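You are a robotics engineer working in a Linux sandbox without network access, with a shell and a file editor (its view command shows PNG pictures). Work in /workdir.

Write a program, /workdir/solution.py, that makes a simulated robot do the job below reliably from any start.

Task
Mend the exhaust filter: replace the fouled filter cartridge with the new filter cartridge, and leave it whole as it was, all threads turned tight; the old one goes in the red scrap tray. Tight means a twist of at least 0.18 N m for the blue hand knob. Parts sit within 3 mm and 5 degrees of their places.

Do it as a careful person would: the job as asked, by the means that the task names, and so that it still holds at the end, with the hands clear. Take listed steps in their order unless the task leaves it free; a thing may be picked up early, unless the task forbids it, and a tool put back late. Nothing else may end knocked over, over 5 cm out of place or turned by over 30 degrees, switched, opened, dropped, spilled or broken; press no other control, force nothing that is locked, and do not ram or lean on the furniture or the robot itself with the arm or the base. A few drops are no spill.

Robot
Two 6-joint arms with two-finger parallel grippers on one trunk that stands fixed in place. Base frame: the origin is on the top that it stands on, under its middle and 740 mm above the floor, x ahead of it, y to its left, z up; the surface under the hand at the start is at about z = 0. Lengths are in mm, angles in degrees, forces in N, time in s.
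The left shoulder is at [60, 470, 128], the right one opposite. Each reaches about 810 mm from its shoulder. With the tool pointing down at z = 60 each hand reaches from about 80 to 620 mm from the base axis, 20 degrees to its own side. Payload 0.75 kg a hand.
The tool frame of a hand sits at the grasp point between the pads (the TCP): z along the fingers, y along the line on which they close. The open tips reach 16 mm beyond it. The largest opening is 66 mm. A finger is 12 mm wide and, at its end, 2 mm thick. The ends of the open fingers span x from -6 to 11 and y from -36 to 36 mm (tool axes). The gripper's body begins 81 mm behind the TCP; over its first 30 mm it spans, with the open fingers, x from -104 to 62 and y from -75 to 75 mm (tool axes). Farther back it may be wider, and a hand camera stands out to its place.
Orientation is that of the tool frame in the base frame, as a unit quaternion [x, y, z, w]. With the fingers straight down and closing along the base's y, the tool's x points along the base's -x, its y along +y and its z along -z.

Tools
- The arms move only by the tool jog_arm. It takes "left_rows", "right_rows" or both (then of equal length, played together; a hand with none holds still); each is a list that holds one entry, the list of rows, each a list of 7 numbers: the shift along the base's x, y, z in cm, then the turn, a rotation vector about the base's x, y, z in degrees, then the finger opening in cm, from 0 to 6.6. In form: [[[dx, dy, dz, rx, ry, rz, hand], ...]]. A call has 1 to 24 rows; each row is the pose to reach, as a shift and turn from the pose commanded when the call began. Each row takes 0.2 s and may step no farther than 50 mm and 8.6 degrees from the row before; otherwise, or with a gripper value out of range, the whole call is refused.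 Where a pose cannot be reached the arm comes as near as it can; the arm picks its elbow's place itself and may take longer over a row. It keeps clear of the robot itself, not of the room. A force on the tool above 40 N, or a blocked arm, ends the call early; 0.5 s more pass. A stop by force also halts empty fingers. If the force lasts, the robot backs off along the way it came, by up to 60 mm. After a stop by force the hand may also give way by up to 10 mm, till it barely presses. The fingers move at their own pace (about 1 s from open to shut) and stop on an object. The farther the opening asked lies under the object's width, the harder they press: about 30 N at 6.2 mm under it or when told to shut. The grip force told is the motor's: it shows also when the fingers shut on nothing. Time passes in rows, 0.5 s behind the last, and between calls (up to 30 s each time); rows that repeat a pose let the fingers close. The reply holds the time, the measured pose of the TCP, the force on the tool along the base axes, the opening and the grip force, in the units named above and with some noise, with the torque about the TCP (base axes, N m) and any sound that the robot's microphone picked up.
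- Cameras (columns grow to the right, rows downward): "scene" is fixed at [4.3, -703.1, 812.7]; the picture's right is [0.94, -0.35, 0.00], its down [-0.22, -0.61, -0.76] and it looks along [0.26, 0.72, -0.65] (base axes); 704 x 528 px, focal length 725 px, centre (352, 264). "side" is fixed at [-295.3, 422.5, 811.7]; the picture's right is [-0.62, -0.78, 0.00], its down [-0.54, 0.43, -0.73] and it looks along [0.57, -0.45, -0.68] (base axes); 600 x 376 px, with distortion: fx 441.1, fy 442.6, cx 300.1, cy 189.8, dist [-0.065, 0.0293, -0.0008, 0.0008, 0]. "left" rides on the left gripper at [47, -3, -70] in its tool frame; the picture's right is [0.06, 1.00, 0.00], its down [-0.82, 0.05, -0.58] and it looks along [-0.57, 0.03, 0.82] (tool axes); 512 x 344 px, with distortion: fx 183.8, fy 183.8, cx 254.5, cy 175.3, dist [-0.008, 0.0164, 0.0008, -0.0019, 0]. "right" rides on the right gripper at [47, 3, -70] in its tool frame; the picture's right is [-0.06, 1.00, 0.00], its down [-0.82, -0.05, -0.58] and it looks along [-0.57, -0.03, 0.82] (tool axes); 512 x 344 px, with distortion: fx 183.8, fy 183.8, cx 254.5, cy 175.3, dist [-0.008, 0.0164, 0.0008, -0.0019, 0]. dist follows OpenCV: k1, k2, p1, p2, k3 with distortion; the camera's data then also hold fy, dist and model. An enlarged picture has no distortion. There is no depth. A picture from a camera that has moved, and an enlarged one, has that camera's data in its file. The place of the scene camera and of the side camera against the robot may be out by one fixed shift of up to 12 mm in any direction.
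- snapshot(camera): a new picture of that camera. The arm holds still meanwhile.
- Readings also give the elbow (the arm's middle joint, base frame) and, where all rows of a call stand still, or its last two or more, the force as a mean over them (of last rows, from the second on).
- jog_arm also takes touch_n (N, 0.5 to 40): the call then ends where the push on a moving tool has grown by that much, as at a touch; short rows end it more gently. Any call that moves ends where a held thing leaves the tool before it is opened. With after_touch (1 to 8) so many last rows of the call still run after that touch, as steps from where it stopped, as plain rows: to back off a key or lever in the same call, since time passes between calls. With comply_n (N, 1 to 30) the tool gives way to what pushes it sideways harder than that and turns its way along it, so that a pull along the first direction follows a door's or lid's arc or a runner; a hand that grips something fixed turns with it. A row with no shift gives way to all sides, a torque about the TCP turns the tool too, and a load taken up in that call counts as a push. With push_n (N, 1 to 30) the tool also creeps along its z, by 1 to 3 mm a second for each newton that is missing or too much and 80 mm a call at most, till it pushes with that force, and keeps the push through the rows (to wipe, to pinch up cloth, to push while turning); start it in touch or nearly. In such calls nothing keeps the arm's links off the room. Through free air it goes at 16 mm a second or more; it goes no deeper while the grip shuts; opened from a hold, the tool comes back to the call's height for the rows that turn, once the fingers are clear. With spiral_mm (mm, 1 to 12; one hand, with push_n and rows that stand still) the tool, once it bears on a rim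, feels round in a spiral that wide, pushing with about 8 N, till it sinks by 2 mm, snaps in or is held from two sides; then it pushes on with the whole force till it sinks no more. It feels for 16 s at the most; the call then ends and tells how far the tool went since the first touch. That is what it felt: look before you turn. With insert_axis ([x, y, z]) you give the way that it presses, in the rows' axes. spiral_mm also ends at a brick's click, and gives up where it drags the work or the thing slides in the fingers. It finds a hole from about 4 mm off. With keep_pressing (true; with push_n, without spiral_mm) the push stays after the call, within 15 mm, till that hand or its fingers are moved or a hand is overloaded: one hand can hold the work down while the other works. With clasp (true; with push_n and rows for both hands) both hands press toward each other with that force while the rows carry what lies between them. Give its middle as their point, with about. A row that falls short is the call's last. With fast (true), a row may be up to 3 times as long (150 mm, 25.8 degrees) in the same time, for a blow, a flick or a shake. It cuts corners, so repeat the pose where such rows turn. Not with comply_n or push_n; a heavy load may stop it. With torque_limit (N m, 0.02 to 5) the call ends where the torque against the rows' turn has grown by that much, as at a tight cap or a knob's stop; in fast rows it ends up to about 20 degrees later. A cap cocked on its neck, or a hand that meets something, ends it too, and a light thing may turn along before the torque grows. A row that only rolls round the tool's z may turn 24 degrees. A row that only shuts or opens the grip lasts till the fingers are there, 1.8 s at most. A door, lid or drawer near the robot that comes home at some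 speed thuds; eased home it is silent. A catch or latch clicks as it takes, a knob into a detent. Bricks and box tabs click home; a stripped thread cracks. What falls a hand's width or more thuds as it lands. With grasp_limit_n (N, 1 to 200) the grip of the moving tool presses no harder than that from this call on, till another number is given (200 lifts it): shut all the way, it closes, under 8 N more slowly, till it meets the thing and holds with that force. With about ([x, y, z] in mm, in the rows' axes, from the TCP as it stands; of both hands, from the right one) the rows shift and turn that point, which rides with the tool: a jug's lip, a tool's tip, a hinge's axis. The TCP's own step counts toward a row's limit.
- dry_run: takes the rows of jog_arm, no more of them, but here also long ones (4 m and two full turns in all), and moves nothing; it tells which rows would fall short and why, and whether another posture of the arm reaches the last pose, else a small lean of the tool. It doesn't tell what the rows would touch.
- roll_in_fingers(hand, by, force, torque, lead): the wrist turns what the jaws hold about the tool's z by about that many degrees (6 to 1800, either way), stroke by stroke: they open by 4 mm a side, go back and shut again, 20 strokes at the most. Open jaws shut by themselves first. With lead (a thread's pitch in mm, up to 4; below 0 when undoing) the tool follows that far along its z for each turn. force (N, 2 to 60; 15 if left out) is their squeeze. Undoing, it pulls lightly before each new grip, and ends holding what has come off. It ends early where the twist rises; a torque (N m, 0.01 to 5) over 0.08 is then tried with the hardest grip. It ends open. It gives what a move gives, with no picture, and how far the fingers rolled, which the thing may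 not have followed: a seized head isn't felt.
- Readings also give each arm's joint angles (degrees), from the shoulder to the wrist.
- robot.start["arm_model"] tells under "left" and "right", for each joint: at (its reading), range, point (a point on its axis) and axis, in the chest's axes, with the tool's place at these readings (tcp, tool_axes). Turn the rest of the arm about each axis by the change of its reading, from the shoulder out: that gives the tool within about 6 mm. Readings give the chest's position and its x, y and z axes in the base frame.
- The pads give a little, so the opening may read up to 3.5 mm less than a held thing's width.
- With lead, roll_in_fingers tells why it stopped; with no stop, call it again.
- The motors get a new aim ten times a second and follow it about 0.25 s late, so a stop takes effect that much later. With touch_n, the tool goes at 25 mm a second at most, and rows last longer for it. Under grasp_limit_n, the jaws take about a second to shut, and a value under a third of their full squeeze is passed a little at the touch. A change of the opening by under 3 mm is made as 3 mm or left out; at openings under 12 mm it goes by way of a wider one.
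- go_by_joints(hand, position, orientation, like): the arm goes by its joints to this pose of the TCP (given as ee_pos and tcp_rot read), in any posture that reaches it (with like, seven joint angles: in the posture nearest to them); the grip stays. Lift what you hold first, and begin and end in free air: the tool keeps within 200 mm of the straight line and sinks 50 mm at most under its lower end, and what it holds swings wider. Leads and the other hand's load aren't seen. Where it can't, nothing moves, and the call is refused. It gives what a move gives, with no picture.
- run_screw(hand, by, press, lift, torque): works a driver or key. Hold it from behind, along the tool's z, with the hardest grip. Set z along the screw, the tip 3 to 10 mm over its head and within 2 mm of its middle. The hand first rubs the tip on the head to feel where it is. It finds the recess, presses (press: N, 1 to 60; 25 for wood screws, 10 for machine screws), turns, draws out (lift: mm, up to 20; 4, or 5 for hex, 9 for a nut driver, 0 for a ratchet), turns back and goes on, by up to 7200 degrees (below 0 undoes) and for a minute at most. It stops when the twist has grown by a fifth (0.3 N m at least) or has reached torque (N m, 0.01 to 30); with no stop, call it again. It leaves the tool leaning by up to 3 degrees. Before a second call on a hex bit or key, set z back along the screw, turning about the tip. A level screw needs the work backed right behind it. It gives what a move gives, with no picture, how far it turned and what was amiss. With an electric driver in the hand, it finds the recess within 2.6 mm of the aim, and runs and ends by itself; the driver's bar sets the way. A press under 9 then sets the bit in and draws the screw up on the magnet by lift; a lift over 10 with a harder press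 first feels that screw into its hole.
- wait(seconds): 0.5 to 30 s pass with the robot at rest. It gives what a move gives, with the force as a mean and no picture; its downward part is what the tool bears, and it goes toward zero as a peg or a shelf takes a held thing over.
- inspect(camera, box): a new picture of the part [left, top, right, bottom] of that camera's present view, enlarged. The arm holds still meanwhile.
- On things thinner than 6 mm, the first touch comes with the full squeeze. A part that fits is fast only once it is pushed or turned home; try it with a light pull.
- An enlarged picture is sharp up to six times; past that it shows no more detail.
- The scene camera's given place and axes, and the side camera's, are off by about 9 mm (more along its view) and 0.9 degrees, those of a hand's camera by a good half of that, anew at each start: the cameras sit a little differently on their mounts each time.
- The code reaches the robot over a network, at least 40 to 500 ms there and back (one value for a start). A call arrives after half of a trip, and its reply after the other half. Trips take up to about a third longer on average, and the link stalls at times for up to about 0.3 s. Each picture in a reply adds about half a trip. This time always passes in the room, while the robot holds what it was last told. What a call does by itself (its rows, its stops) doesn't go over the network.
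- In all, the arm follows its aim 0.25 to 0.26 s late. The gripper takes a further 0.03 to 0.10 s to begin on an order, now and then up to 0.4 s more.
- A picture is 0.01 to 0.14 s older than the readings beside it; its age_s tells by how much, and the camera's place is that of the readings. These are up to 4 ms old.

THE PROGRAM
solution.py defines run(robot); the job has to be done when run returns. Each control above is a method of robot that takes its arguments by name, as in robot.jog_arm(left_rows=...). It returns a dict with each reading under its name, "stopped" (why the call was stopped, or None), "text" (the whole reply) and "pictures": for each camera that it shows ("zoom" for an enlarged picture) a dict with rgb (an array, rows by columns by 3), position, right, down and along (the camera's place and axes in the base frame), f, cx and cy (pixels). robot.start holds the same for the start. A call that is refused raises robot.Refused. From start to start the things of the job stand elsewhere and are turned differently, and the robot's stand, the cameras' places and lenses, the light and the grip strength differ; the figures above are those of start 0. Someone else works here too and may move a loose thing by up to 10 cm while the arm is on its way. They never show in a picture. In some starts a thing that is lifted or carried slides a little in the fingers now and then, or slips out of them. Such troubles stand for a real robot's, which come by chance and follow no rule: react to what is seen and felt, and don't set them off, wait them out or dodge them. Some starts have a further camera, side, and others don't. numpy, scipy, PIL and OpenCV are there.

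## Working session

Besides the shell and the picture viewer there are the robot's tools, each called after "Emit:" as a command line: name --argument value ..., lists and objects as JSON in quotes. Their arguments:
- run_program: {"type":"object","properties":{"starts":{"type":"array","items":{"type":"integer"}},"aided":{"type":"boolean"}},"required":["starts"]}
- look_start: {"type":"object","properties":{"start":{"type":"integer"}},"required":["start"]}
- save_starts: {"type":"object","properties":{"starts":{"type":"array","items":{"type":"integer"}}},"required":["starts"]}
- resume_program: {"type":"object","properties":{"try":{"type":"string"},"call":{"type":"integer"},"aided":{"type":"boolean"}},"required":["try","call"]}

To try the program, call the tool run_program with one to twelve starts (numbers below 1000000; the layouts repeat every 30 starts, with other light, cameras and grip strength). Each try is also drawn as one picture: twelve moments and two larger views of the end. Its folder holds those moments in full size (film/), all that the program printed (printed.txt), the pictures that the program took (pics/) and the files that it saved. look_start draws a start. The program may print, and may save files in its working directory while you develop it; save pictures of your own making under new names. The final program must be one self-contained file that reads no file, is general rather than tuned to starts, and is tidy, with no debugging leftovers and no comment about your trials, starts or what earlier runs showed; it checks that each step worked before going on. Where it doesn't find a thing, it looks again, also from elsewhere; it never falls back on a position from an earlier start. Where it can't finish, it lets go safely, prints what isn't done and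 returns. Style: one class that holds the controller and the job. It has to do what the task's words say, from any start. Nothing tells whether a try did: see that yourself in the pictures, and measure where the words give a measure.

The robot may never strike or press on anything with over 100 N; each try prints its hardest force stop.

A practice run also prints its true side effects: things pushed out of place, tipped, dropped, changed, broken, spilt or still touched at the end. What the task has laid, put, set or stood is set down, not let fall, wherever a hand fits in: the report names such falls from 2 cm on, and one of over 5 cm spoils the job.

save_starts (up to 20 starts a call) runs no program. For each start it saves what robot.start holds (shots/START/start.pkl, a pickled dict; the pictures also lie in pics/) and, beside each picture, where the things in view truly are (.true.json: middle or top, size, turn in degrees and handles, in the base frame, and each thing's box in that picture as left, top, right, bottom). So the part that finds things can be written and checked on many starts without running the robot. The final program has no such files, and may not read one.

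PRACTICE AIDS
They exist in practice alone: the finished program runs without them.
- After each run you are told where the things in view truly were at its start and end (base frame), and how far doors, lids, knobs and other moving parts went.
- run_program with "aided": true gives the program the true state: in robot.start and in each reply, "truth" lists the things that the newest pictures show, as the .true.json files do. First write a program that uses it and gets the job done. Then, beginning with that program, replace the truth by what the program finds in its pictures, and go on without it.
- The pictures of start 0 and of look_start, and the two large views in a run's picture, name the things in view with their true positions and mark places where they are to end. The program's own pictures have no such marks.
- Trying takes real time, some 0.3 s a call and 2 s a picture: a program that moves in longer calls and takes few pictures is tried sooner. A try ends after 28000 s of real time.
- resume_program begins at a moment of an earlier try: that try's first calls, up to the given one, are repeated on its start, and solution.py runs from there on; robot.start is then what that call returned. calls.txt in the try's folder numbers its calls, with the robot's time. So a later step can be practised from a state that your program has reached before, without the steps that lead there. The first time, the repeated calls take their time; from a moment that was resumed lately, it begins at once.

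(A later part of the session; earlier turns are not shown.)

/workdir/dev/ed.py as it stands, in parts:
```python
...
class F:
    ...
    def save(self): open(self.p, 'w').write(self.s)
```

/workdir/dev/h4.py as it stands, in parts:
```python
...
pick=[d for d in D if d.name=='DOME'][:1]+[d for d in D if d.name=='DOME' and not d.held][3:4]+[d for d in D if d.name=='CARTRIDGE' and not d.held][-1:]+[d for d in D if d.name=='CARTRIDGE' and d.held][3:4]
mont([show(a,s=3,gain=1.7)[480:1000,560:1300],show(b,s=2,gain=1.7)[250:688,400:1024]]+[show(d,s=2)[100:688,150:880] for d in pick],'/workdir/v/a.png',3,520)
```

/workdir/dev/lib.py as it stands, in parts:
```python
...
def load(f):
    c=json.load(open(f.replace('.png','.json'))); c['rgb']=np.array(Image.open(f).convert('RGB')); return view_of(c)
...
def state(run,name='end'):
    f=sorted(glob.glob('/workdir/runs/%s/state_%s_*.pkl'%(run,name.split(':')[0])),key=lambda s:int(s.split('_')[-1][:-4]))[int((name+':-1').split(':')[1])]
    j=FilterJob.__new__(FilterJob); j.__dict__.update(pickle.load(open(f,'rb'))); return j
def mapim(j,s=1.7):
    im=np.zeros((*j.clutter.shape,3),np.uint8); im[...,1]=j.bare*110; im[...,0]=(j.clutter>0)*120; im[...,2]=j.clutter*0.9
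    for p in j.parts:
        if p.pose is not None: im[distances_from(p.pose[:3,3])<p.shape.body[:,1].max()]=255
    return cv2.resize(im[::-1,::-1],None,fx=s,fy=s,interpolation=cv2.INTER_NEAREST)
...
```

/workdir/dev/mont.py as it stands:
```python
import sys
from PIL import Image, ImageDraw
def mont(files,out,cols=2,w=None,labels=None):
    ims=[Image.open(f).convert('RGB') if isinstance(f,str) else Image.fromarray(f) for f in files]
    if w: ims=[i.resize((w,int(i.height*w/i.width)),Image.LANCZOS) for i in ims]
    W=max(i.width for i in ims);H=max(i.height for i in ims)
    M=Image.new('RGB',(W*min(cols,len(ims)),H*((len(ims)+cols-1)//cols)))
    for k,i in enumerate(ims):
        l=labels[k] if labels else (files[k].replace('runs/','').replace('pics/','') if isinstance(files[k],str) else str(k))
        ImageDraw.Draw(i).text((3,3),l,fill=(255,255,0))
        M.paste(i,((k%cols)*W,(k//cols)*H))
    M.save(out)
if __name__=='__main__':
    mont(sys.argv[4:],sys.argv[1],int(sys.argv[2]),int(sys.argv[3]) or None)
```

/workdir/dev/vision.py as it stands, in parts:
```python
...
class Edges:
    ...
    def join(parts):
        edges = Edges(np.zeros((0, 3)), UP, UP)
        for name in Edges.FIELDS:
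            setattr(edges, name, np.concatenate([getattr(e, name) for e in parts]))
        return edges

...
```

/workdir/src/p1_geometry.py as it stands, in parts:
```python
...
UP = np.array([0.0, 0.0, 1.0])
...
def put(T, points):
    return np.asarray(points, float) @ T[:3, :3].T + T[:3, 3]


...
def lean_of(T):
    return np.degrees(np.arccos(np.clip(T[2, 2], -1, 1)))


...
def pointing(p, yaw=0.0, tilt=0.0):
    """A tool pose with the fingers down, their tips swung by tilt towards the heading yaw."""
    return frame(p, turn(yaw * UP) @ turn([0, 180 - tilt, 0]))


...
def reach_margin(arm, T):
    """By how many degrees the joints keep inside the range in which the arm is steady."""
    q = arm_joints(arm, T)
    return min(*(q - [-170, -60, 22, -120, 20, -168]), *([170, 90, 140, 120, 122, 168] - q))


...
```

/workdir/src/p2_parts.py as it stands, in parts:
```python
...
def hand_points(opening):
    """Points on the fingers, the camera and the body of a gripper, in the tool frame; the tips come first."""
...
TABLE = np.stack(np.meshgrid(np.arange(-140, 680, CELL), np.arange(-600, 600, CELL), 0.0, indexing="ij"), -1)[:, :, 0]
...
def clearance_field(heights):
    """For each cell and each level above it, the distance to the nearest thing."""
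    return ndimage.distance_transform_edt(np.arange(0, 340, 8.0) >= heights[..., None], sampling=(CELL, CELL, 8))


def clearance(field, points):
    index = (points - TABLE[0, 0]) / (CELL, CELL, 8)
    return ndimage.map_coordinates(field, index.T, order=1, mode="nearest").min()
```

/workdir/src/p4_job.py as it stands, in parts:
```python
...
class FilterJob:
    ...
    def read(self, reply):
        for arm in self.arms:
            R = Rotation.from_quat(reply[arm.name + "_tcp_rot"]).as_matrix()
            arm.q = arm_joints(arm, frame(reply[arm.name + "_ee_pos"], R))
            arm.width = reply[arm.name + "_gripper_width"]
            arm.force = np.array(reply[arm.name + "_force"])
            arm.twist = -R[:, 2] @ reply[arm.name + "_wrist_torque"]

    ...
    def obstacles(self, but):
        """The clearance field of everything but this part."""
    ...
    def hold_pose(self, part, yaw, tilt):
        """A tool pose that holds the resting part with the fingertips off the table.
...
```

```bash
cd /workdir; ./L 025_start47 | tail -50; echo; ./L 025_start5 | grep -v "^  v\|settle" | tail -60
```

```text
  located [45.68 76.11 18.02] lean 90 heading -10 low 1.4 cpu 4.5
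PICK  call 165 t 354 fouled cartridge
  plan fouled cartridge left [45.68 76.11 18.02] lean 90 tilt 48 yaw 180 cpu 0.5
  v35 CARTRIDGE sup 0.91 sh 0.64 d [-1.8  1.7 -2.1] at [ 7.5 84.6 16.2] lean 90.3
  settle False 4 [ 0.1 -1.4  2.4 -0.5  0.4] z 61
  v36 CARTRIDGE sup 0.75 sh 1.00 d [ 0.3 -0.   0.8] at [ 7.8 84.6 16.8] lean 90.1
  settle True 3 [-0.3 -0.4  0.4  0.1 -0.1] z 21
  width 29.9
  v37 CARTRIDGE sup 0.60 sh 1.00 d [-2.2  0.3 -0.7] at [  6.   79.9 217.4] lean 90.6
SET_ASIDE  call 181 t 387 left
  set_down [124.  64.   0.] lean 0 tool tilt 42
  v38 CARTRIDGE sup 0.75 sh 1.00 d [-0.4  1.3  3.2] at [120.5  72.   51.6] lean 2.6
  settle False 3 [-1.1  1.3 -0.  -0.1 -0.7] z 102
  press -10 short 0.7 [-2.46  1.78  9.31] F [-0.8 -0.9  3.1] foot [120.72  66.89   9.23]
  press 2 short 2.6 [-2.11  0.94  0.61] F [-1.9  0.5  9.4] foot [121.13  65.4    0.56]
  press 6 short 6.4 [-1.57 -0.92  0.37] F [-1.8  2.3 12.2] foot [121.67  62.93   0.35]
  v39 CARTRIDGE sup 0.61 sh 1.00 d [ 4.8  1.8 -2.8] at [126.8  68.7  -2.7] lean 3.7
PICK  call 194 t 410 fouled cartridge
  plan fouled cartridge left [126.8   68.75  34.28] lean 0 tilt 0 yaw 0 cpu 0.6
  v40 CARTRIDGE sup 0.83 sh 1.00 d [-2.3 -3.   2.2] at [125.4  65.6  -0.5] lean 1.4
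  settle False 4 [-0.4 -2.1  0.4  0.3 -0.1] z 99
  v41 CARTRIDGE sup 0.70 sh 1.00 d [-0.6  0.2 -0.5] at [125.8  65.8  -1. ] lean 1.5
  settle True 1 [-0.6 -0.2  1.4  0.3 -0.2] z 59
  width 30.8
  v42 CARTRIDGE sup 0.69 sh 1.00 d [-2.   1.   1.1] at [124.9  64.9 162.7] lean 0.4
SCRAP  call 208 t 438 left
  tray [208. 218.] 90
  set_down [208. 218.   4.] lean 0 tool tilt 0
  v44 CARTRIDGE sup 0.65 sh 1.00 d [ 0.4  0.2 -0.6] at [207.4 220.6  52.8] lean 0.6
  settle True 1 [-0.3  0.8 -0.7 -0.1 -0. ] z 108
  press -10 short 2.9 [-1.47  3.13  7.13] F [ 0.3 -0.9  2.4] foot [206.31 221.72  11.14]
  press 2 short 1.4 [-2.28  4.67 -0.65] F [-3.2  4.6 19.2] foot [205.14 223.25   3.37]
  v45 CARTRIDGE sup 0.79 sh 1.00 d [-1.2  0.1 -1.1] at [205.  223.3   2.9] lean 1.5
  tray [208. 216.] 90
PICK  call 223 t 461 new cartridge
  plan new cartridge right [299.83   7.22  35.28] lean 1 tilt 8 yaw 60 cpu 0.6
  v47 CARTRIDGE sup 0.90 sh 1.00 d [0.1 3.9 3.5] at [300.6  11.8   1.8] lean 1.5
  settle True 1 [-0.  -0.  -1.6  0.   0.2] z 102
  v48 CARTRIDGE sup 0.84 sh 1.00 d [-0.6 -1.   0.3] at [300.4  11.1   2.2] lean 0.7
  settle True 3 [-1.  -0.5 -2.5 -0.2  0.2] z 62
  width 30.6
  v49 CARTRIDGE sup 0.78 sh 1.00 d [0.3 0.6 0.6] at [300.9  12.4 168.1] lean 1.2
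DROP new cartridge [ 253.13 -227.06   73.26]
RECOVER LookupError('dropped new cartridge') 239
LOCATE new cartridge 239
  v51 CARTRIDGE sup 0.31 sh 1.00 d [ 0.9 -1.  -1.5] at [ 341.7 -230.5   -1.5] lean 1.5
  v51 CARTRIDGE sup 0.90 sh 1.00 d [ 5.7 -2.1  0.8] at [ 309.6 -228.1   16.9] lean 89.2
  v51 CARTRIDGE sup 0.88 sh 1.00 d [ 5.6 -2.1  0.8] at [ 309.6 -228.1   16.9] lean 89.2
  located [ 346.51 -230.72   17.39] lean 89 heading -4 low 0.3 cpu 5.4
PICK  call 243 t 500 new cartridge

PICK  call 225 t 554 fouled cartridge
  plan fouled cartridge left [148.6   79.84  31.07] lean 1 tilt 0 yaw 0 cpu 0.6
  width 30.3
SCRAP  call 236 t 581 left
  tray [308. 168.] 90
  set_down [308. 168.   4.] lean 0 tool tilt 1
  press -10 short 1.1 [-0.7   0.26  8.94] F [ 0.  -1.   2.6] foot [307.22 168.41  12.94]
  press 2 short 2.5 [-0.36  0.14  0.54] F [ 0.4 -0.1 12.8] foot [307.7  168.18   4.54]
  press 6 short 6.3 [-0.35 -0.04  0.34] F [-3.4  3.8 18.7] foot [307.95 167.78   4.34]
  tray [308. 168.] 90
PICK  call 252 t 609 new cartridge
  plan new cartridge right [ 340.14 -181.2    36.95] lean 0 tilt 8 yaw 120 cpu 0.6
  width 30.8
DROP new cartridge [124.58 -23.81  58.63]
RECOVER LookupError('dropped new cartridge') 271
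LOCATE new cartridge 271
  located [144.86 -88.5   20.46] lean 108 heading 96 low -6.3 cpu 35.3
PICK  call 281 t 693 new cartridge
  plan new cartridge right [144.86 -88.5   20.46] lean 108 tilt -6 yaw 0 cpu 0.8
  width 28.1
SET_ASIDE  call 293 t 722 right
  set_down [123.   -23.63  16.6 ] lean 90 tool tilt 13
  press -10 short 2.3 [ 0.34 -2.43  7.73] F [0.2 0.8 1.6] foot [123.34 -26.14  24.26]
  press 2 short 5.3 [ 0.65 -0.87  3.25] F [-2.  -5.3 14.5] foot [123.65 -24.89  19.47]
PICK  call 303 t 743 new cartridge
  plan new cartridge right [162.4  -24.78  14.95] lean 89 tilt -18 yaw 0 cpu 1.1
  width 29.9
SET_ASIDE  call 315 t 768 right
  set_down [123.01 -23.34  16.6 ] lean 90 tool tilt 18
  press -10 short 2.3 [ 1.26 -4.08  7.68] F [-0.7  1.6  3.1] foot [125.23 -27.23  23.51]
  press 2 short 0.9 [ 1.72 -3.81 -1.09] F [-0.1 -2.9 10.5] foot [125.82 -26.89  15.45]
  press 6 short 4.6 [ 2.59 -0.61 -1.38] F [-1.4 -6.9 12.5] foot [126.49 -23.72  15.37]
PICK  call 326 t 790 new cartridge
  plan new cartridge right [134.93 -59.55  17.42] lean 90 tilt -42 yaw 0 cpu 1.0
  width 30.3
   STOP 818: stopped in row 9 (right hand): the held thing left the tool; the commanded pose is now the measured one
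RECOVER LookupError('the new cartridge has slipped') 341
LOCATE new cartridge 342
  located [139.48 -81.76  17.75] lean 90 heading 105 low 1.0 cpu 26.1
PICK  call 348 t 828 new cartridge
  plan new cartridge left [139.48 -81.76  17.75] lean 90 tilt 30 yaw 180 cpu 0.9
  width 29.9
SET_ASIDE  call 363 t 888 left
  set_down [144.  84.   0.] lean 0 tool tilt 60
  press -10 short 6.4 [-1.78  6.44  3.65] F [-0.9 -1.4  2.7] foot [141.13  92.89   3.57]
  press 2 short 1.8 [-1.41  3.74 -0.22] F [-0.7  2.3 15. ] foot [142.35  89.16  -0.26]
PICK  call 375 t 912 new cartridge
  plan new cartridge right [148.94  98.28  36.14] lean 0 tilt 24 yaw 90 cpu 0.8
  width 30.3
THREAD  call 394 t 954 right
  press -16 short 1.2 [ 0.    0.79 17.17] F [ 0.6 -1.2  2.9] foot [ 287.72 -119.24   64.01]
  press 5 short 5.4 [0.31 0.33 0.4 ] F [-2.3 -3.1 14.7] foot [ 288.33 -119.92   47.24]
PICK  call 409 t 982 dome
  plan dome right [ 325.15 -325.56   46.53] lean 0 tilt 0 yaw 0 cpu 0.5
  width 47.6
DROP dome [ 295.66 -324.7    44.15]
RECOVER LookupError('dropped dome') 425
LOCATE dome 425
  located [ 490.92 -253.35   24.53] lean 89 heading 96 low -0.2 cpu 10.6
PICK  call 430 t 1019 dome
```

View /workdir/runs/025_start47/film.png

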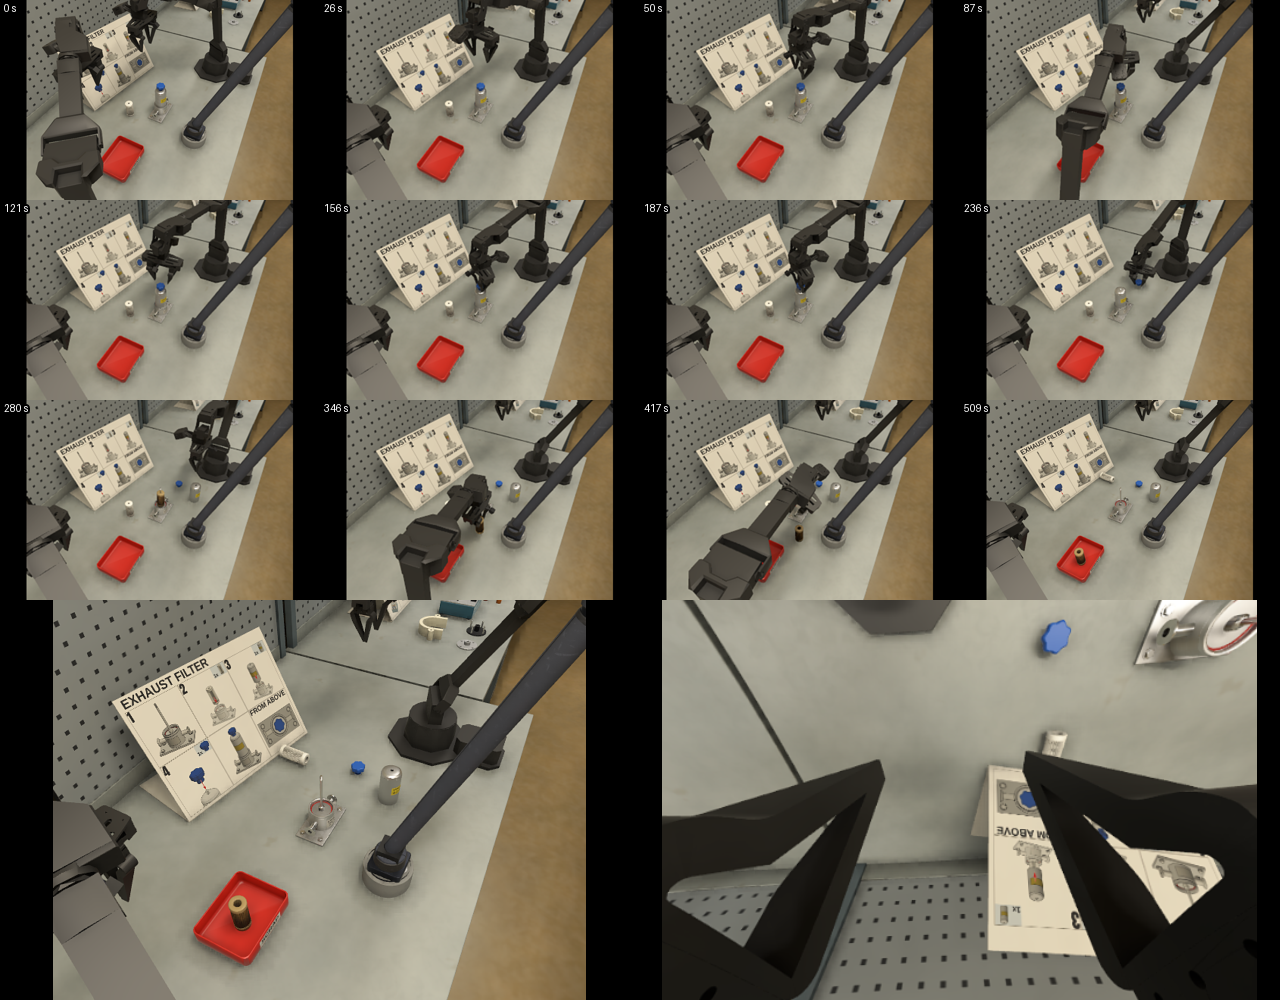

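```bash
cd /workdir; ./L 025_start48 | grep -v "settle" | awk '/DROP knob/{f=1} f' | head -150
```

```text
DROP knob [138.03 -87.28  46.41]
RECOVER LookupError('dropped knob') 437
LOCATE knob 437
  v101 KNOB sup 0.43 sh 1.00 d [ 1.5 -4.4 -4.2] at [214.3 -76.9  -4.2] lean 0.2
  v101 KNOB sup 0.43 sh 1.00 d [ 5.6 -6.3 -0.5] at [226.5 -84.    5.9] lean 49.9
  v101 KNOB sup 0.46 sh 1.00 d [ 6.8 -5.  -3.3] at [229.6 -78.7   3.7] lean 53.3
  v101 KNOB sup 0.35 sh 1.00 d [ 0.7 -5.  -0.5] at [201.  -78.1  17.2] lean 88.5
  v101 KNOB sup 0.34 sh 1.00 d [-1.  -4.  -1.1] at [200.8 -70.5  17.2] lean 91.6
  v101 KNOB sup 0.79 sh 1.00 d [ 6.4 -4.  -4.4] at [219.1 -76.5  20.6] lean 179.6
  located [219.18 -76.52   8.13] lean 180 heading -27 low -4.5 cpu 9.5
PICK  call 441 t 961 knob
  plan knob right [219.18 -76.52   8.13] lean 180 tilt 48 yaw 15 cpu 2.3
  v102 KNOB sup 0.90 sh 0.75 d [-2.5 -1.9  3. ] at [216.5 -78.4  23.6] lean 178.9
  v103 KNOB sup 0.89 sh 1.00 d [ 0.7 -0.1  0.5] at [217.5 -78.4  24.1] lean 179.2
  width 34.2
  v104 KNOB sup 0.90 sh 0.86 d [ 0.7 -0.1  1.2] at [216.9 -76.6 215.8] lean 179.4
SET_ASIDE  call 452 t 994 right
  set_down [156.03 -95.38  17.44] lean 90 tool tilt 43
  v105 KNOB sup 0.69 sh 1.00 d [0.  0.9 0.9] at [156.9 -98.   65. ] lean 86.7
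  press -10 short 0.3 [-0.87 -2.05  9.71] F [0.6 1.2 2.5] foot [155.12 -97.51  27.19]
  press 2 short 1.5 [-0.14 -0.56 -0.49] F [ 0.  -1.6  7.1] foot [155.83 -95.96  16.94]
  press 6 short 5.5 [ 0.59  1.27 -0.51] F [-2.8 -6.2 12.5] foot [156.55 -94.09  16.89]
  v106 KNOB sup 0.70 sh 1.00 d [-0.9 -0.7 -3.6] at [155.6 -94.5  14.1] lean 91.2
PICK  call 464 t 1019 knob
  plan knob right [149.8  -83.48  13.87] lean 91 tilt 0 yaw 180 cpu 0.9
  v107 KNOB sup 0.80 sh 1.00 d [1.2 1.  3.2] at [157.  -93.5  17.2] lean 90.5
  v108 KNOB sup 0.95 sh 1.00 d [-0.4 -0.2  0.3] at [156.6 -93.7  17.4] lean 90.2
  width 32.3
  v109 KNOB sup 0.91 sh 1.00 d [1.3 1.3 1.9] at [158.5 -88.1 212.8] lean 88.9
SET_ASIDE  call 479 t 1047 right
  set_down [154.38 -93.49   7.5 ] lean 57 tool tilt 33
  v110 KNOB sup 0.94 sh 1.00 d [0.3 0.2 0.6] at [156.5 -96.9  57.9] lean 57.6
  press -10 short 2.1 [-0.11 -3.01  7.87] F [1.4 0.3 2.6] foot [154.07 -96.71  15.46]
  press 2 short 1.5 [ 1.45 -0.96 -0.49] F [-1.9 -7.4  8.3] foot [155.52 -94.7    7.06]
  press 6 short 5.5 [ 1.52  1.78 -0.5 ] F [-2.8 -7.4 14.4] foot [155.51 -91.89   6.84]
  v111 KNOB sup 0.97 sh 1.00 d [ 0.9  0.7 -2.4] at [156.2 -91.5   5.1] lean 57.4
PICK  call 490 t 1068 knob
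  plan knob left [150.17 -82.87  11.87] lean 57 tilt 18 yaw 180 cpu 0.9
  v112 KNOB sup 1.00 sh 1.00 d [0.8 6.3 0.9] at [157.1 -85.3   6.1] lean 57.9
  v113 KNOB sup 0.96 sh 1.00 d [ 0.3 -0.1  0.3] at [157.4 -85.2   6.3] lean 57.3
  width 33.8
  v114 KNOB sup 1.00 sh 1.00 d [-0.1 -0.5  0.8] at [155.1 -86.  192.3] lean 56.8
SET_ASIDE  call 506 t 1102 left
  set_down [148.  72.   0.] lean 0 tool tilt 39
  v115 KNOB sup 1.00 sh 1.00 d [ 0.  -1.6  0.4] at [145.4  78.3  47.6] lean 2.0
  press -10 short 4.0 [-3.15  3.07  5.97] F [ 0.1 -0.2  2.5] foot [144.52  75.43   5.89]
  press 2 short 5.0 [-2.6   0.6   3.02] F [-2.9  4.2 15.3] foot [145.28  72.73   2.99]
  v116 KNOB sup 1.00 sh 1.00 d [ 1.2 -3.1 -2.6] at [144.8  71.8  -2.6] lean 0.2
PICK  call 518 t 1127 knob
  plan knob left [144.83  71.76   9.88] lean 0 tilt 0 yaw 30 cpu 1.0
  v117 KNOB sup 0.96 sh 1.00 d [-0.6 -0.9  0.7] at [144.3  70.9  -1.9] lean 0.4
  v118 KNOB sup 0.98 sh 1.00 d [0.3 0.1 0.4] at [144.5  71.   -1.5] lean 0.1
  width 33.8
  v119 KNOB sup 0.96 sh 1.00 d [ 1.3 -1.8  1.7] at [144.2  67.3 190. ] lean 3.5
SET_ASIDE  call 534 t 1162 left
  set_down [148.  72.   0.] lean 0 tool tilt 3
  v120 KNOB sup 0.93 sh 1.00 d [-0.5 -0.5  0. ] at [147.6  74.3  50. ] lean 1.1
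  press -10 short 1.2 [-0.44  1.89  8.82] F [ 0.4 -0.9  1.3] foot [147.61  73.86   8.83]
  press 2 short 1.3 [-0.29  1.23 -0.72] F [-0.4  1.  13.1] foot [147.73  73.11  -0.71]
  v121 KNOB sup 0.95 sh 1.00 d [-0.3 -0.2 -1.9] at [147.5  72.9  -1.9] lean 0.3
PICK  call 544 t 1179 knob
  plan knob left [147.51  72.93  10.61] lean 0 tilt 0 yaw 30 cpu 1.1
  v122 KNOB sup 0.95 sh 1.00 d [-0.1 -0.1  0. ] at [147.5  72.9  -1.9] lean 0.3
  v123 KNOB sup 0.98 sh 1.00 d [0.2 0.1 0.5] at [147.7  73.   -1.4] lean 0.1
  width 33.4
  v124 KNOB sup 1.00 sh 1.00 d [ 0.8 -0.7  0.7] at [147.4  69.7 189.8] lean 0.6
SET_ASIDE  call 554 t 1201 left
  set_down [148.  72.   0.] lean 0 tool tilt 1
  v125 KNOB sup 0.98 sh 1.00 d [ 0.5  0.3 -0.8] at [149.5  73.4  48.2] lean 0.4
  press -10 short 2.7 [-2.29  2.7   7.31] F [ 1.  -1.3  2.7] foot [145.72  74.79   7.3 ]
  press 2 short 1.2 [-2.37  0.45 -0.82] F [-0.9  5.4  6.9] foot [145.64  72.5   -0.83]
  press 6 short 5.2 [-2.18 -0.82 -0.78] F [ 0.  -0.9 17.6] foot [145.9   70.93  -0.77]
  v126 KNOB sup 0.96 sh 1.00 d [ 0.4  0.  -1.9] at [146.3  70.9  -1.9] lean 0.2
PICK  call 565 t 1221 knob
  plan knob left [146.35  70.87  10.56] lean 0 tilt 0 yaw 30 cpu 1.1
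  v127 KNOB sup 0.96 sh 1.00 d [-0.1  0.3 -0. ] at [146.3  71.2  -2. ] lean 0.4
  v128 KNOB sup 1.00 sh 1.00 d [ 0.2 -0.1  0.7] at [146.5  71.1  -1.2] lean 0.1
  width 33.8
  v129 KNOB sup 0.98 sh 1.00 d [ 0.7 -1.   0.2] at [146.7  67.1 188.7] lean 0.3
SET_ASIDE  call 575 t 1244 left
  set_down [148.  72.   0.] lean 0 tool tilt 0
   STOP 1249: stopped in row 8 (left hand): the held thing left the tool; the commanded pose is now the measured one
RECOVER LookupError('the knob has slipped') 577
LOCATE knob 578
  v131 KNOB sup 0.25 sh 1.00 d [-2.6  0.  -0.6] at [160.8  51.1  -0.6] lean 0.1
  v131 KNOB sup 0.81 sh 1.00 d [-2.7 -3.  -4.8] at [151.7  42.8   2.6] lean 55.5
  v131 KNOB sup 0.32 sh 1.00 d [-2.   1.3  1.6] at [164.   62.1   8.7] lean 54.3
  v131 KNOB sup 0.29 sh 1.00 d [-1.  -2.3  0.5] at [172.3  41.4  17. ] lean 83.0
  v131 KNOB sup 0.40 sh 1.00 d [-2.5 -2.6  0.1] at [156.2  60.   19.3] lean 95.4
  v131 KNOB sup 0.30 sh 1.00 d [ 4.5 -1.2 -1.5] at [167.7  49.8  23.5] lean 179.7
  located [160.59  48.01   9.69] lean 55 heading 30 low -4.8 cpu 14.4
PICK  call 582 t 1256 knob
  plan knob left [160.59  48.01   9.69] lean 55 tilt -24 yaw 0 cpu 1.0
  v132 KNOB sup 0.90 sh 1.00 d [-0.2  0.9  2.1] at [151.7  43.8   4.4] lean 54.0
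  v133 KNOB sup 0.92 sh 1.00 d [ 0.2 -0.1  0.7] at [151.9  43.7   5.1] lean 53.9
  width 34.6
  v134 KNOB sup 0.92 sh 1.00 d [ 0.6 -0.6  1.2] at [153.9  40.9 193.4] lean 53.5
SET_ASIDE  call 594 t 1294 left
  set_down [148.  72.   0.] lean 0 tool tilt 30
  v135 KNOB sup 0.93 sh 1.00 d [ 1.1 -0.  -0.3] at [146.4  75.8  48.9] lean 0.7
  press -10 short 3.3 [-4.72  4.46  6.67] F [ 0.7 -1.   2.8] foot [142.89  76.72   6.6 ]
  press 2 short 1.4 [-4.81  0.15 -0.65] F [-1.3  5.2  7.6] foot [142.84  72.08  -0.66]
  press 6 short 5.1 [-4.64 -1.07 -0.93] F [-2.   7.5 12.4] foot [143.01  70.77  -0.93]
  v136 KNOB sup 0.96 sh 1.00 d [ 0.4  0.  -2.4] at [141.6  71.3  -2.4] lean 0.2
PICK  call 605 t 1316 knob
  plan knob left [141.61  71.28  10.11] lean 0 tilt 0 yaw 30 cpu 1.2
  v137 KNOB sup 0.96 sh 1.00 d [-0.3 -0.1  0.2] at [141.4  71.2  -2.1] lean 0.3
  v138 KNOB sup 0.98 sh 1.00 d [-0.1  0.2  0.8] at [141.3  71.4  -1.3] lean 0.1
  width 33.4
  v139 KNOB sup 0.94 sh 1.00 d [ 1.2 -0.7  0.2] at [141.6  67.3 187.8] lean 0.4
SET_ASIDE  call 618 t 1344 left
  set_down [148.  72.   0.] lean 0 tool tilt 0
  v140 KNOB sup 0.95 sh 1.00 d [ 0.5 -0.2  0.1] at [147.7  75.7  50.7] lean 1.2
  press -10 short 0.6 [-1.63  0.23  9.42] F [ 0.2 -1.4  2.6] foot [146.36  72.29   9.41]
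  press 2 short 1.1 [-1.83  1.17 -0.93] F [ 0.2 -0.5  9.2] foot [146.15  73.24  -0.93]
  press 6 short 5.0 [-1.6   0.79 -0.95] F [-0.4  2.1 16.9] foot [146.43  72.77  -0.95]
  v141 KNOB sup 0.95 sh 1.00 d [ 0.6 -0.6 -1.9] at [146.6  72.8  -1.9] lean 0.2
PICK  call 629 t 1364 knob
  plan knob left [146.62  72.79  10.61] lean 0 tilt 0 yaw 30 cpu 1.1
  v142 KNOB sup 0.95 sh 1.00 d [-0.1  0.4 -0.2] at [146.6  73.2  -2. ] lean 0.4
  v143 KNOB sup 1.00 sh 1.00 d [0.2 0.1 0.5] at [146.8  73.3  -1.5] lean 0.1
  width 34.6
  v144 KNOB sup 0.97 sh 1.00 d [ 1.6 -3.1  0.4] at [147.6  67.  184.6] lean 0.2
SET_ASIDE  call 645 t 1394 left
  set_down [148.  72.   0.] lean 0 tool tilt 1
  v145 KNOB sup 0.98 sh 1.00 d [-0.4 -0.5 -0.3] at [148.8  73.9  50.2] lean 0.9
  press -10 short 0.8 [0.38 0.19 9.25] F [ 0.1 -1.   3. ] foot [148.38  72.39   9.24]
  press 2 short 1.2 [ 0.1   0.82 -0.81] F [ 0.8 -0.3 11.2] foot [148.04  72.92  -0.81]
  press 6 short 5.1 [ 0.26 -0.15 -0.95] F [-0.3  2.  16.1] foot [148.31  71.75  -0.94]
  v146 KNOB sup 0.98 sh 1.00 d [-0.5 -0.8 -1.7] at [147.7  70.5  -1.7] lean 0.4
PICK  call 656 t 1412 knob
  plan knob left [147.66  70.54  10.84] lean 0 tilt 0 yaw 30 cpu 1.1
  v147 KNOB sup 1.00 sh 1.00 d [-0.   0.3 -0.3] at [147.7  70.9  -2. ] lean 0.4
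  v148 KNOB sup 1.00 sh 1.00 d [-0.1 -0.1  0.4] at [147.6  70.8  -1.6] lean 0.0
  width 33.4
  v149 KNOB sup 0.98 sh 1.00 d [ 1.2 -1.   2.7] at [150.8  65.5 188. ] lean 5.9
SET_ASIDE  call 669 t 1436 left
  set_down [148.  72.   0.] lean 0 tool tilt 6
   STOP 1441: stopped in row 10 (left hand): the held thing left the tool; the commanded pose is now the measured one
RECOVER LookupError('the knob has slipped') 671
LOCATE knob 672
  v151 KNOB sup 0.29 sh 1.00 d [ 1.6 -1.6 -0. ] at [101.1 104.7  -0. ] lean 0.0
  v151 KNOB sup 0.89 sh 1.00 d [ 0.9 -2.1 -4.5] at [104.5  94.5   3.3] lean 57.8
  v151 KNOB sup 0.31 sh 1.00 d [1.  0.2 0.4] at [108.8 112.2   7.3] lean 53.1
  v151 KNOB sup 0.55 sh 1.00 d [ 0.7 -3.1 -2.2] at [104.2  91.8  18.9] lean 104.2
  v151 KNOB sup 0.31 sh 1.00 d [-6.5 11.6 -0.7] at [ 88.1 129.3  18.2] lean 94.1
  v151 KNOB sup 0.22 sh 1.00 d [0.9 0.9 0.3] at [100.4 107.3  25.3] lean 180.0
  located [100.36 104.27  10.  ] lean 58 heading 113 low -4.6 cpu 6.4
```

```bash
cd /workdir; cat dev/lib.py | head -70; ls runs/025_start48/state_set_aside*; head -12 runs/025_start48/log.txt
```

```text
import json,pickle,glob,sys,time
from PIL import Image
sys.path.insert(0,'/workdir/dev')
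from mont import mont
for f in ('p1_geometry','p2_parts'): exec(open('/workdir/src/%s.py'%f).read())
np.set_printoptions(precision=2,suppress=True,linewidth=170)
def load(f):
    c=json.load(open(f.replace('.png','.json'))); c['rgb']=np.array(Image.open(f).convert('RGB')); return view_of(c)
def show(v,fits=(),s=2,gain=1,pts=()):
    im=cv2.resize(np.clip(v.rgb*gain+(v.clear[...,None]==0)*np.array([0,25,50]),0,255).astype(np.uint8),None,fx=s,fy=s,interpolation=cv2.INTER_CUBIC)
    for f in fits:
        if not hasattr(f,'points'): continue
        for p,g in zip((project(v,put(f.pose,f.points))+.5)*s,f.good): cv2.circle(im,(int(p[0]),int(p[1])),1,(0,255,0) if g else (255,0,0),-1)
    for P in pts:
        for p in (project(v,P)+.5)*s: cv2.circle(im,(int(p[0]),int(p[1])),1,(255,0,255),-1)
    return im
def nominal(h):
    s=1 if h=='left' else -1
    A=np.array([[.06*s,1,0],[-.82,.05*s,-.58],[-.57,.03*s,.82]]).T
    return frame([47,-3*s,-70],Rotation.from_matrix(A).as_matrix())
exec(open('/workdir/src/p4_job.py').read())
def state(run,name='end'):
    f=sorted(glob.glob('/workdir/runs/%s/state_%s_*.pkl'%(run,name.split(':')[0])),key=lambda s:int(s.split('_')[-1][:-4]))[int((name+':-1').split(':')[1])]
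    j=FilterJob.__new__(FilterJob); j.__dict__.update(pickle.load(open(f,'rb'))); return j
def mapim(j,s=1.7):
    im=np.zeros((*j.clutter.shape,3),np.uint8); im[...,1]=j.bare*110; im[...,0]=(j.clutter>0)*120; im[...,2]=j.clutter*0.9
    for p in j.parts:
        if p.pose is not None: im[distances_from(p.pose[:3,3])<p.shape.body[:,1].max()]=255
    return cv2.resize(im[::-1,::-1],None,fx=s,fy=s,interpolation=cv2.INTER_NEAREST)
def matched(f):
    d=Record(**pickle.load(open(f,'rb'))); d.rgb=d.rgb.astype(np.float32); d.size=np.array(d.rgb.shape[1::-1]); d.file=f; return d
runs/025_start48/state_set_aside_115.pkl
runs/025_start48/state_set_aside_193.pkl
runs/025_start48/state_set_aside_331.pkl
runs/025_start48/state_set_aside_357.pkl
runs/025_start48/state_set_aside_452.pkl
runs/025_start48/state_set_aside_479.pkl
runs/025_start48/state_set_aside_506.pkl
runs/025_start48/state_set_aside_534.pkl
runs/025_start48/state_set_aside_554.pkl
runs/025_start48/state_set_aside_575.pkl
runs/025_start48/state_set_aside_594.pkl
runs/025_start48/state_set_aside_618.pkl
runs/025_start48/state_set_aside_645.pkl
runs/025_start48/state_set_aside_669.pkl
runs/025_start48/state_set_aside_90.pkl
left [ 0.6  -0.93  0.65 -1.78  0.79 -2.22] [-1.98 -3.46  0.79 -0.37  0.37  0.12]
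right [ 0.3  -0.98  1.42  0.92 -1.28  2.07] [-2.4  -0.47  6.11  0.23 -0.4  -0.05]
base [282.11 -20.68] sightings 20
  tray [300. 266.] 90
LOCATE new cartridge 33
  v15 CARTRIDGE sup 0.91 sh 1.00 d [ 0.1 -2.  -1.6] at [ 285.3 -158.2   -1.6] lean 0.2
  located [ 285.31 -158.07   35.42] lean 0 heading 78 low -1.6 cpu 10.4
UNSCREW  call 38 t 112
  settle True 4 [ 1.   0.4 -0.7 -0.2  0.1] z 160
  width 34.2
  settle True 1 [-0.2  1.2 -2.   0.1 -0.1] z 161
  width 34.2
```

```bash
cd /workdir; cat > dev/grips.py <<'EOF'
exec(open('/workdir/dev/lib.py').read())
import os
for run in sys.argv[1:]:
    run=os.path.basename(run)
    out=[]
    for f in sorted(glob.glob('/workdir/runs/%s/state_*.pkl'%run),key=lambda s:int(s.split('_')[-1][:-4])):
        try: d=pickle.load(open(f,'rb'))
        except Exception as e: continue
        for a in d['arms']:
            if a.held and a.held.name=='knob' and ('set_aside' in f or 'screw' in f) and lean_of(a.grip)>150:
                out.append('%s %s %s l%.0f'%(f.split('state_')[1][:3],a.name[0],put(a.grip,22*UP).round(1),180-lean_of(a.grip)))
    print(run,' | '.join(out))
EOF
python3 dev/grips.py runs/025_start48 runs/021_* runs/022_* runs/025_start16
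```

```text
025_start48 set r [-1.   0.2  1. ] l3 | set l [-0.9 -1.2 -1. ] l3 | set l [ 0.1 -1.2 -2.5] l1 | set l [-1.2 -1.1 -2. ] l0 | set l [-3.4 -0.9  1.4] l30 | set l [-2.  -1.2 -2.2] l0 | set l [-1.6 -1.2  0.9] l1 | set l [-0.7 -0.5 -2.7] l6
021_start33 set r [-0.2  0.7 -0. ] l2 | scr r [-0.5  0.7  0.4] l0
021_start35 set r [ 0.1 -0.8 -0.3] l3 | scr r [-2.9 -0.8 -1. ] l0
021_start37 
021_start38 set r [-3.3 -0.1 -0.7] l2 | scr r [-0.9 -0.3 -0.6] l1
021_start39 
021_start40 set r [0.8 0.3 1.2] l2 | scr r [-0.5  0.2 -0.3] l1
021_start41 set r [-1.5  0.5  0.1] l2 | scr r [-2.2  0.4  1.7] l1
021_start42 set r [-2.   0.3  0.5] l2 | scr r [-0.3  0.1 -0.8] l1
021_start43 set r [-0.   0.  -1.6] l2 | scr r [ 0.5  0.1 -1. ] l1
021_start44 set r [ 0.7 -0.4 -0.3] l2
021_start45 set r [-0.3 -0.2 -0.6] l3
021_start46 set r [-1.   0.7  2.4] l3 | scr r [-0.3  0.6 -3.4] l1
022_start37 set r [ 1.8 -0.1 -3.5] l1 | scr r [ 1.1 -0.  -1.4] l1
022_start39 set r [-2.4  0.6  0.5] l1 | scr r [-1.3  0.8  2.3] l1
022_start44 set r [ 0.1 -0.1 -1.6] l2 | scr r [-0.3 -0.2  1.1] l1
022_start45 set r [ 0.7 -0.2 -0.4] l2 | scr r [-0.4 -0.2  0.6] l1
025_start16 set r [-1.1  0.7  1.3] l2 | scr r [ 0.9  0.7 -1.5] l1
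```

```bash
cd /workdir; cat > dev/t47.py <<'EOF'
exec(open('/workdir/dev/lib.py').read())
j=state('025_start47','pick'); j.clutter_field=clearance_field(np.maximum(j.clutter,1))
Image.fromarray(mapim(j,2.5)).save('/workdir/v/a.png')
part=j.new; field=j.obstacles(part); arm=j.arms[1]
print(part.pose)
i=np.argmin(np.abs(TABLE[0,:,1]+230)); print([(int(x),int(h)) for x,h in zip(TABLE[:,i,0],j.clutter[:,i]) if 330<x<480])
for bal in (55,37,20):
  part.balance=bal
  for yaw in (0,180):
    print(bal,yaw,[ (t,round(reach_margin(arm,j.hold_pose(part,yaw,t))),round(clearance(field,put(j.hold_pose(part,yaw,t),hand_points(part.gape))))) for t in range(-48,49,12)])
for z in (22,64,160,210,230):
    print(z,[ (d,round(reach_margin(arm,pointing(arm.shoulder*(1,1,0)+(0.2*d,0.98*d,z),0)))) for d in range(460,600,20)])
EOF
python3 dev/t47.py
```

```text
[[   0.01    0.07    1.    309.6 ]
 [   0.      1.     -0.07 -228.12]
 [  -1.      0.      0.01   16.87]
 [   0.      0.      0.      1.  ]]
[(332, 0), (336, 0), (340, 0), (344, 0), (348, 0), (352, 0), (356, 0), (360, 0), (364, 0), (368, 0), (372, 21), (376, 29), (380, 37), (384, 44), (388, 52), (392, 59), (396, 66), (400, 73), (404, 80), (408, 88), (412, 95), (416, 103), (420, 111), (424, 119), (428, 127), (432, 135), (436, 143), (440, 151), (444, 160), (448, 168), (452, 176), (456, 184), (460, 193), (464, 201), (468, 210), (472, 218), (476, 227)]
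55 0 [(-48, 20, 0), (-36, 32, 0), (-24, 44, 0), (-12, 46, 0), (0, 33, 0), (12, 23, 0), (24, 15, 0), (36, 15, 0), (48, 18, 0)]
55 180 [(-48, 18, 0), (-36, 14, 0), (-24, 15, 0), (-12, 23, 0), (0, 30, 0), (12, 22, 0), (24, 18, 0), (36, 16, 0), (48, 15, 0)]
37 0 [(-48, 23, 0), (-36, 34, 0), (-24, 46, 0), (-12, 44, 0), (0, 32, 0), (12, 22, 0), (24, 16, 7), (36, 16, 11), (48, 16, 9)]
37 180 [(-48, 16, 5), (-36, 15, 7), (-24, 15, 8), (-12, 22, 3), (0, 32, 0), (12, 23, 0), (24, 19, 0), (36, 16, 0), (48, 15, 0)]
20 0 [(-48, 25, 0), (-36, 36, 0), (-24, 48, 0), (-12, 43, 0), (0, 31, 0), (12, 22, 0), (24, 16, 22), (36, 17, 28), (48, 15, 19)]
20 180 [(-48, 15, 2), (-36, 17, 8), (-24, 16, 24), (-12, 22, 16), (0, 31, 0), (12, 25, 0), (24, 19, 0), (36, 16, 0), (48, 15, 0)]
22 [(460, 42), (480, 44), (500, 43), (520, 37), (540, 28), (560, 19), (580, 6)]
64 [(460, 48), (480, 47), (500, 40), (520, 33), (540, 24), (560, 14), (580, -1)]
160 [(460, 37), (480, 35), (500, 27), (520, 18), (540, 6), (560, -22), (580, -22)]
210 [(460, 28), (480, 25), (500, 15), (520, 3), (540, -22), (560, -22), (580, -22)]
230 [(460, 24), (480, 19), (500, 9), (520, -8), (540, -22), (560, -22), (580, -22)]
```

View /workdir/v/a.png

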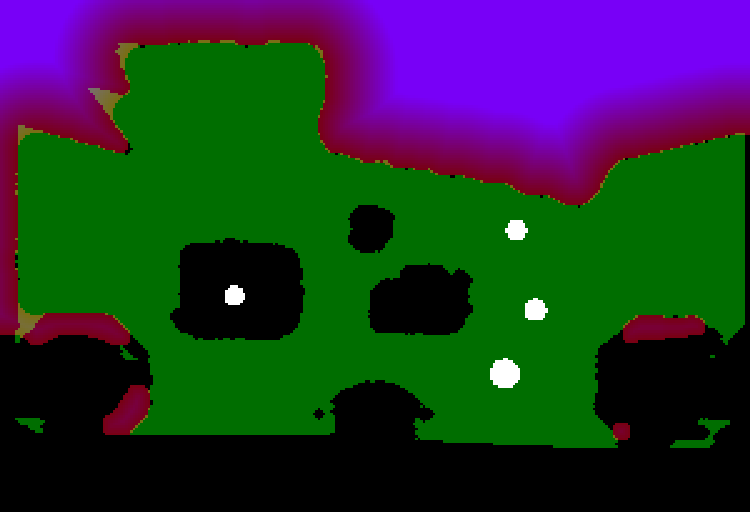

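```bash
cd /workdir; ./L 025_start16 | grep -v "settle" | awk '/DROP new/{f=1} f' | head -60; ls runs/025_start16/pics | tail -5; ls runs/025_start16/pics | wc -l
```

```text
DROP new cartridge [ 237.96 -324.71   50.77]
RECOVER LookupError('dropped new cartridge') 207
LOCATE new cartridge 207
  v46 CARTRIDGE sup 0.35 sh 1.00 d [14.6  0.9 -0.9] at [ 317.6 -300.3   -0.9] lean 0.4
  v46 CARTRIDGE sup 0.58 sh 1.00 d [10.8  0.2 -1.6] at [ 278.  -309.8   12.2] lean 85.7
  v46 CARTRIDGE sup 0.53 sh 1.00 d [10.8  0.2 -1.3] at [ 349.8 -293.    18. ] lean 94.2
  v47 CARTRIDGE sup 0.23 sh 0.77 d [-5.1 -3.9 -0.2] at [ 192.  -232.    -0.2] lean 0.6
  v47 CARTRIDGE sup 0.43 sh 0.45 d [-8.6 10.5  0.2] at [ 151.2 -219.1   15.4] lean 87.7
  v47 CARTRIDGE sup 0.46 sh 0.48 d [-9.  10.4  0.2] at [ 224.7 -215.7   18.1] lean 92.1
  v48 CARTRIDGE sup 0.41 sh 1.00 d [-6.9 -3.5 -1.2] at [ 318.  -300.3   -1.2] lean 0.4
  v48 CARTRIDGE sup 0.85 sh 1.00 d [-2.3 -2.4 -1.6] at [ 286.6 -307.9   13.5] lean 87.6
  v48 CARTRIDGE sup 0.74 sh 1.00 d [-1.6 -2.2 -3.2] at [ 359.3 -290.8   14.4] lean 91.5
  located [ 322.56 -299.45   14.99] lean 88 heading 13 low -3.0 cpu 22.4
PICK  call 213 t 444 new cartridge
  plan new cartridge right [ 322.56 -299.45   14.99] lean 88 tilt -12 yaw 180 cpu 0.5
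  v49 CARTRIDGE sup 0.75 sh 1.00 d [-0.1 -0.4  1.2] at [ 286.4 -308.1   15.4] lean 88.8
  v50 CARTRIDGE sup 0.82 sh 0.94 d [1.6 0.3 1.9] at [ 288.  -307.8   18. ] lean 89.9
  width 28.8
  v51 CARTRIDGE sup 0.63 sh 1.00 d [-3.2  0.9 -2.6] at [ 286.  -306.1  217.5] lean 90.1
SET_ASIDE  call 229 t 496 right
  set_down [119.    24.32  16.6 ] lean 90 tool tilt 11
  v52 CARTRIDGE sup 0.69 sh 0.94 d [ 0.3  1.1 -0. ] at [117.5  20.2  64.1] lean 92.0
  press -10 short 1.3 [-1.05 -5.26 11.27] F [-0.4  1.9  2.5] foot [117.98  18.91  28.23]
  press 2 short 4.2 [-0.1  -2.47  2.18] F [-0.5 -1.9  1.9] foot [118.89  21.87  18.89]
  v53 CARTRIDGE sup 0.75 sh 0.79 d [-1.   8.5  0. ] at [116.9  28.8  16.7] lean 90.1
PICK  call 241 t 519 new cartridge
  plan new cartridge left [153.19  35.97  16.62] lean 90 tilt -24 yaw 0 cpu 0.9
  v54 CARTRIDGE sup 0.70 sh 1.00 d [-2.7 -0.8  0.6] at [114.3  27.8  17.2] lean 89.9
  v55 CARTRIDGE sup 0.70 sh 1.00 d [ 0.2  0.3 -0.2] at [114.5  28.2  16.9] lean 89.8
  width 30.0
  v56 CARTRIDGE sup 0.76 sh 0.85 d [-0.1 -0.1  0.3] at [115.   27.  220.6] lean 90.3
SET_ASIDE  call 257 t 553 left
  set_down [172.  64.   0.] lean 0 tool tilt 66
  v57 CARTRIDGE sup 0.49 sh 1.00 d [ 24.7 -12.5  -2.4] at [196.2  52.2  47.8] lean 0.5
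  v57 CARTRIDGE sup 0.74 sh 0.87 d [ 1.6 -0.7  0.4] at [172.2  65.   48.9] lean 1.1
  press -10 short 2.7 [-0.35  1.74  7.25] F [ 0.7 -1.   2.5] foot [171.92  66.22   7.26]
  press 2 short 4.0 [1.62 0.03 2.04] F [-0.2  6.7  9.4] foot [174.7   63.77   2.15]
  v58 CARTRIDGE sup 1.00 sh 0.16 d [-1.   1.4  0.4] at [174.2  64.7   0.4] lean 0.5
RECOVER LookupError('the new cartridge is not where it was') 267
LOCATE new cartridge 267
  v60 CARTRIDGE sup 0.87 sh 1.00 d [ 1.5  1.2 -0.5] at [175.6  66.1  -0.5] lean 1.1
  located [174.84  66.08  36.53] lean 1 heading -176 low -0.8 cpu 1.2
PICK  call 271 t 579 new cartridge
  plan new cartridge right [174.84  66.08  36.53] lean 1 tilt 16 yaw 45 cpu 0.7
  v61 CARTRIDGE sup 0.84 sh 1.00 d [ 2.1  1.1 -0.7] at [178.2  68.1  -1.2] lean 2.3
  v62 CARTRIDGE sup 0.78 sh 1.00 d [-1.7 -1.5  0.6] at [177.   66.5  -0.6] lean 0.8
  width 30.8
  v63 CARTRIDGE sup 0.77 sh 1.00 d [-1.5  0.8  1.1] at [174.9  67.6 165.8] lean 0.6
THREAD  call 284 t 607 right
  v64 BASE sup 0.93 sh 0.65 d [0.4 0.4 1.4] at [286.1 -69.    1.4] lean 0.2
  v65 CARTRIDGE sup 0.73 sh 1.00 d [ 2.   0.4 -0.7] at [288.6 -70.5 156.7] lean 1.7
  v66 CARTRIDGE sup 0.77 sh 1.00 d [-1.5 -0.2  0.5] at [284.1 -69.   89.1] lean 1.7
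  press -16 short 1.7 [ 0.14 -0.23 17.68] F [0.2 0.6 3.1] foot [286.47 -69.1   65.09]
  press 5 short 4.1 [ 0.72 -0.06 -0.95] F [ 0.6  1.7 11.2] foot [287.6  -68.69  46.46]
  v67 CARTRIDGE sup 0.68 sh 0.87 d [0.2 0.4 0.3] at [287.3 -68.3  46.7] lean 0.5
PICK  call 300 t 632 dome
  plan dome right [ 180.14 -207.55   46.44] lean 0 tilt 0 yaw 0 cpu 0.6
  v68 DOME sup 0.82 sh 1.00 d [-0.7  0.1  0.1] at [ 179.9 -207.7    0.6] lean 0.6
  v69 DOME sup 0.78 sh 1.00 d [ 0.1  0.3 -0.2] at [ 180.6 -207.7    0.3] lean 0.9
  width 47.6
608_zoom.png
610_zoom.json
610_zoom.png
687_zoom.json
687_zoom.png
258
```

```bash
cd /workdir; cat > dev/raw.py <<'EOF'
import sys,pickle
sys.path.insert(0,'/workdir/dev')
from PIL import Image
import numpy as np
out,cols=sys.argv[1],int(sys.argv[2]); ims=[pickle.load(open(f,'rb'))['rgb'] for f in sys.argv[3:]]
H=max(i.shape[0] for i in ims); W=max(i.shape[1] for i in ims)
M=np.zeros((H*-(-len(ims)//cols),W*cols,3),np.uint8)
for k,i in enumerate(ims): M[k//cols*H:k//cols*H+i.shape[0],k%cols*W:k%cols*W+i.shape[1]]=i
Image.fromarray(M).save(out); print(M.shape)
EOF
python3 dev/raw.py v/a.png 2 runs/025_start16/m0{49,51,54,56}.pkl
```

```text
(692, 1024, 3)
```

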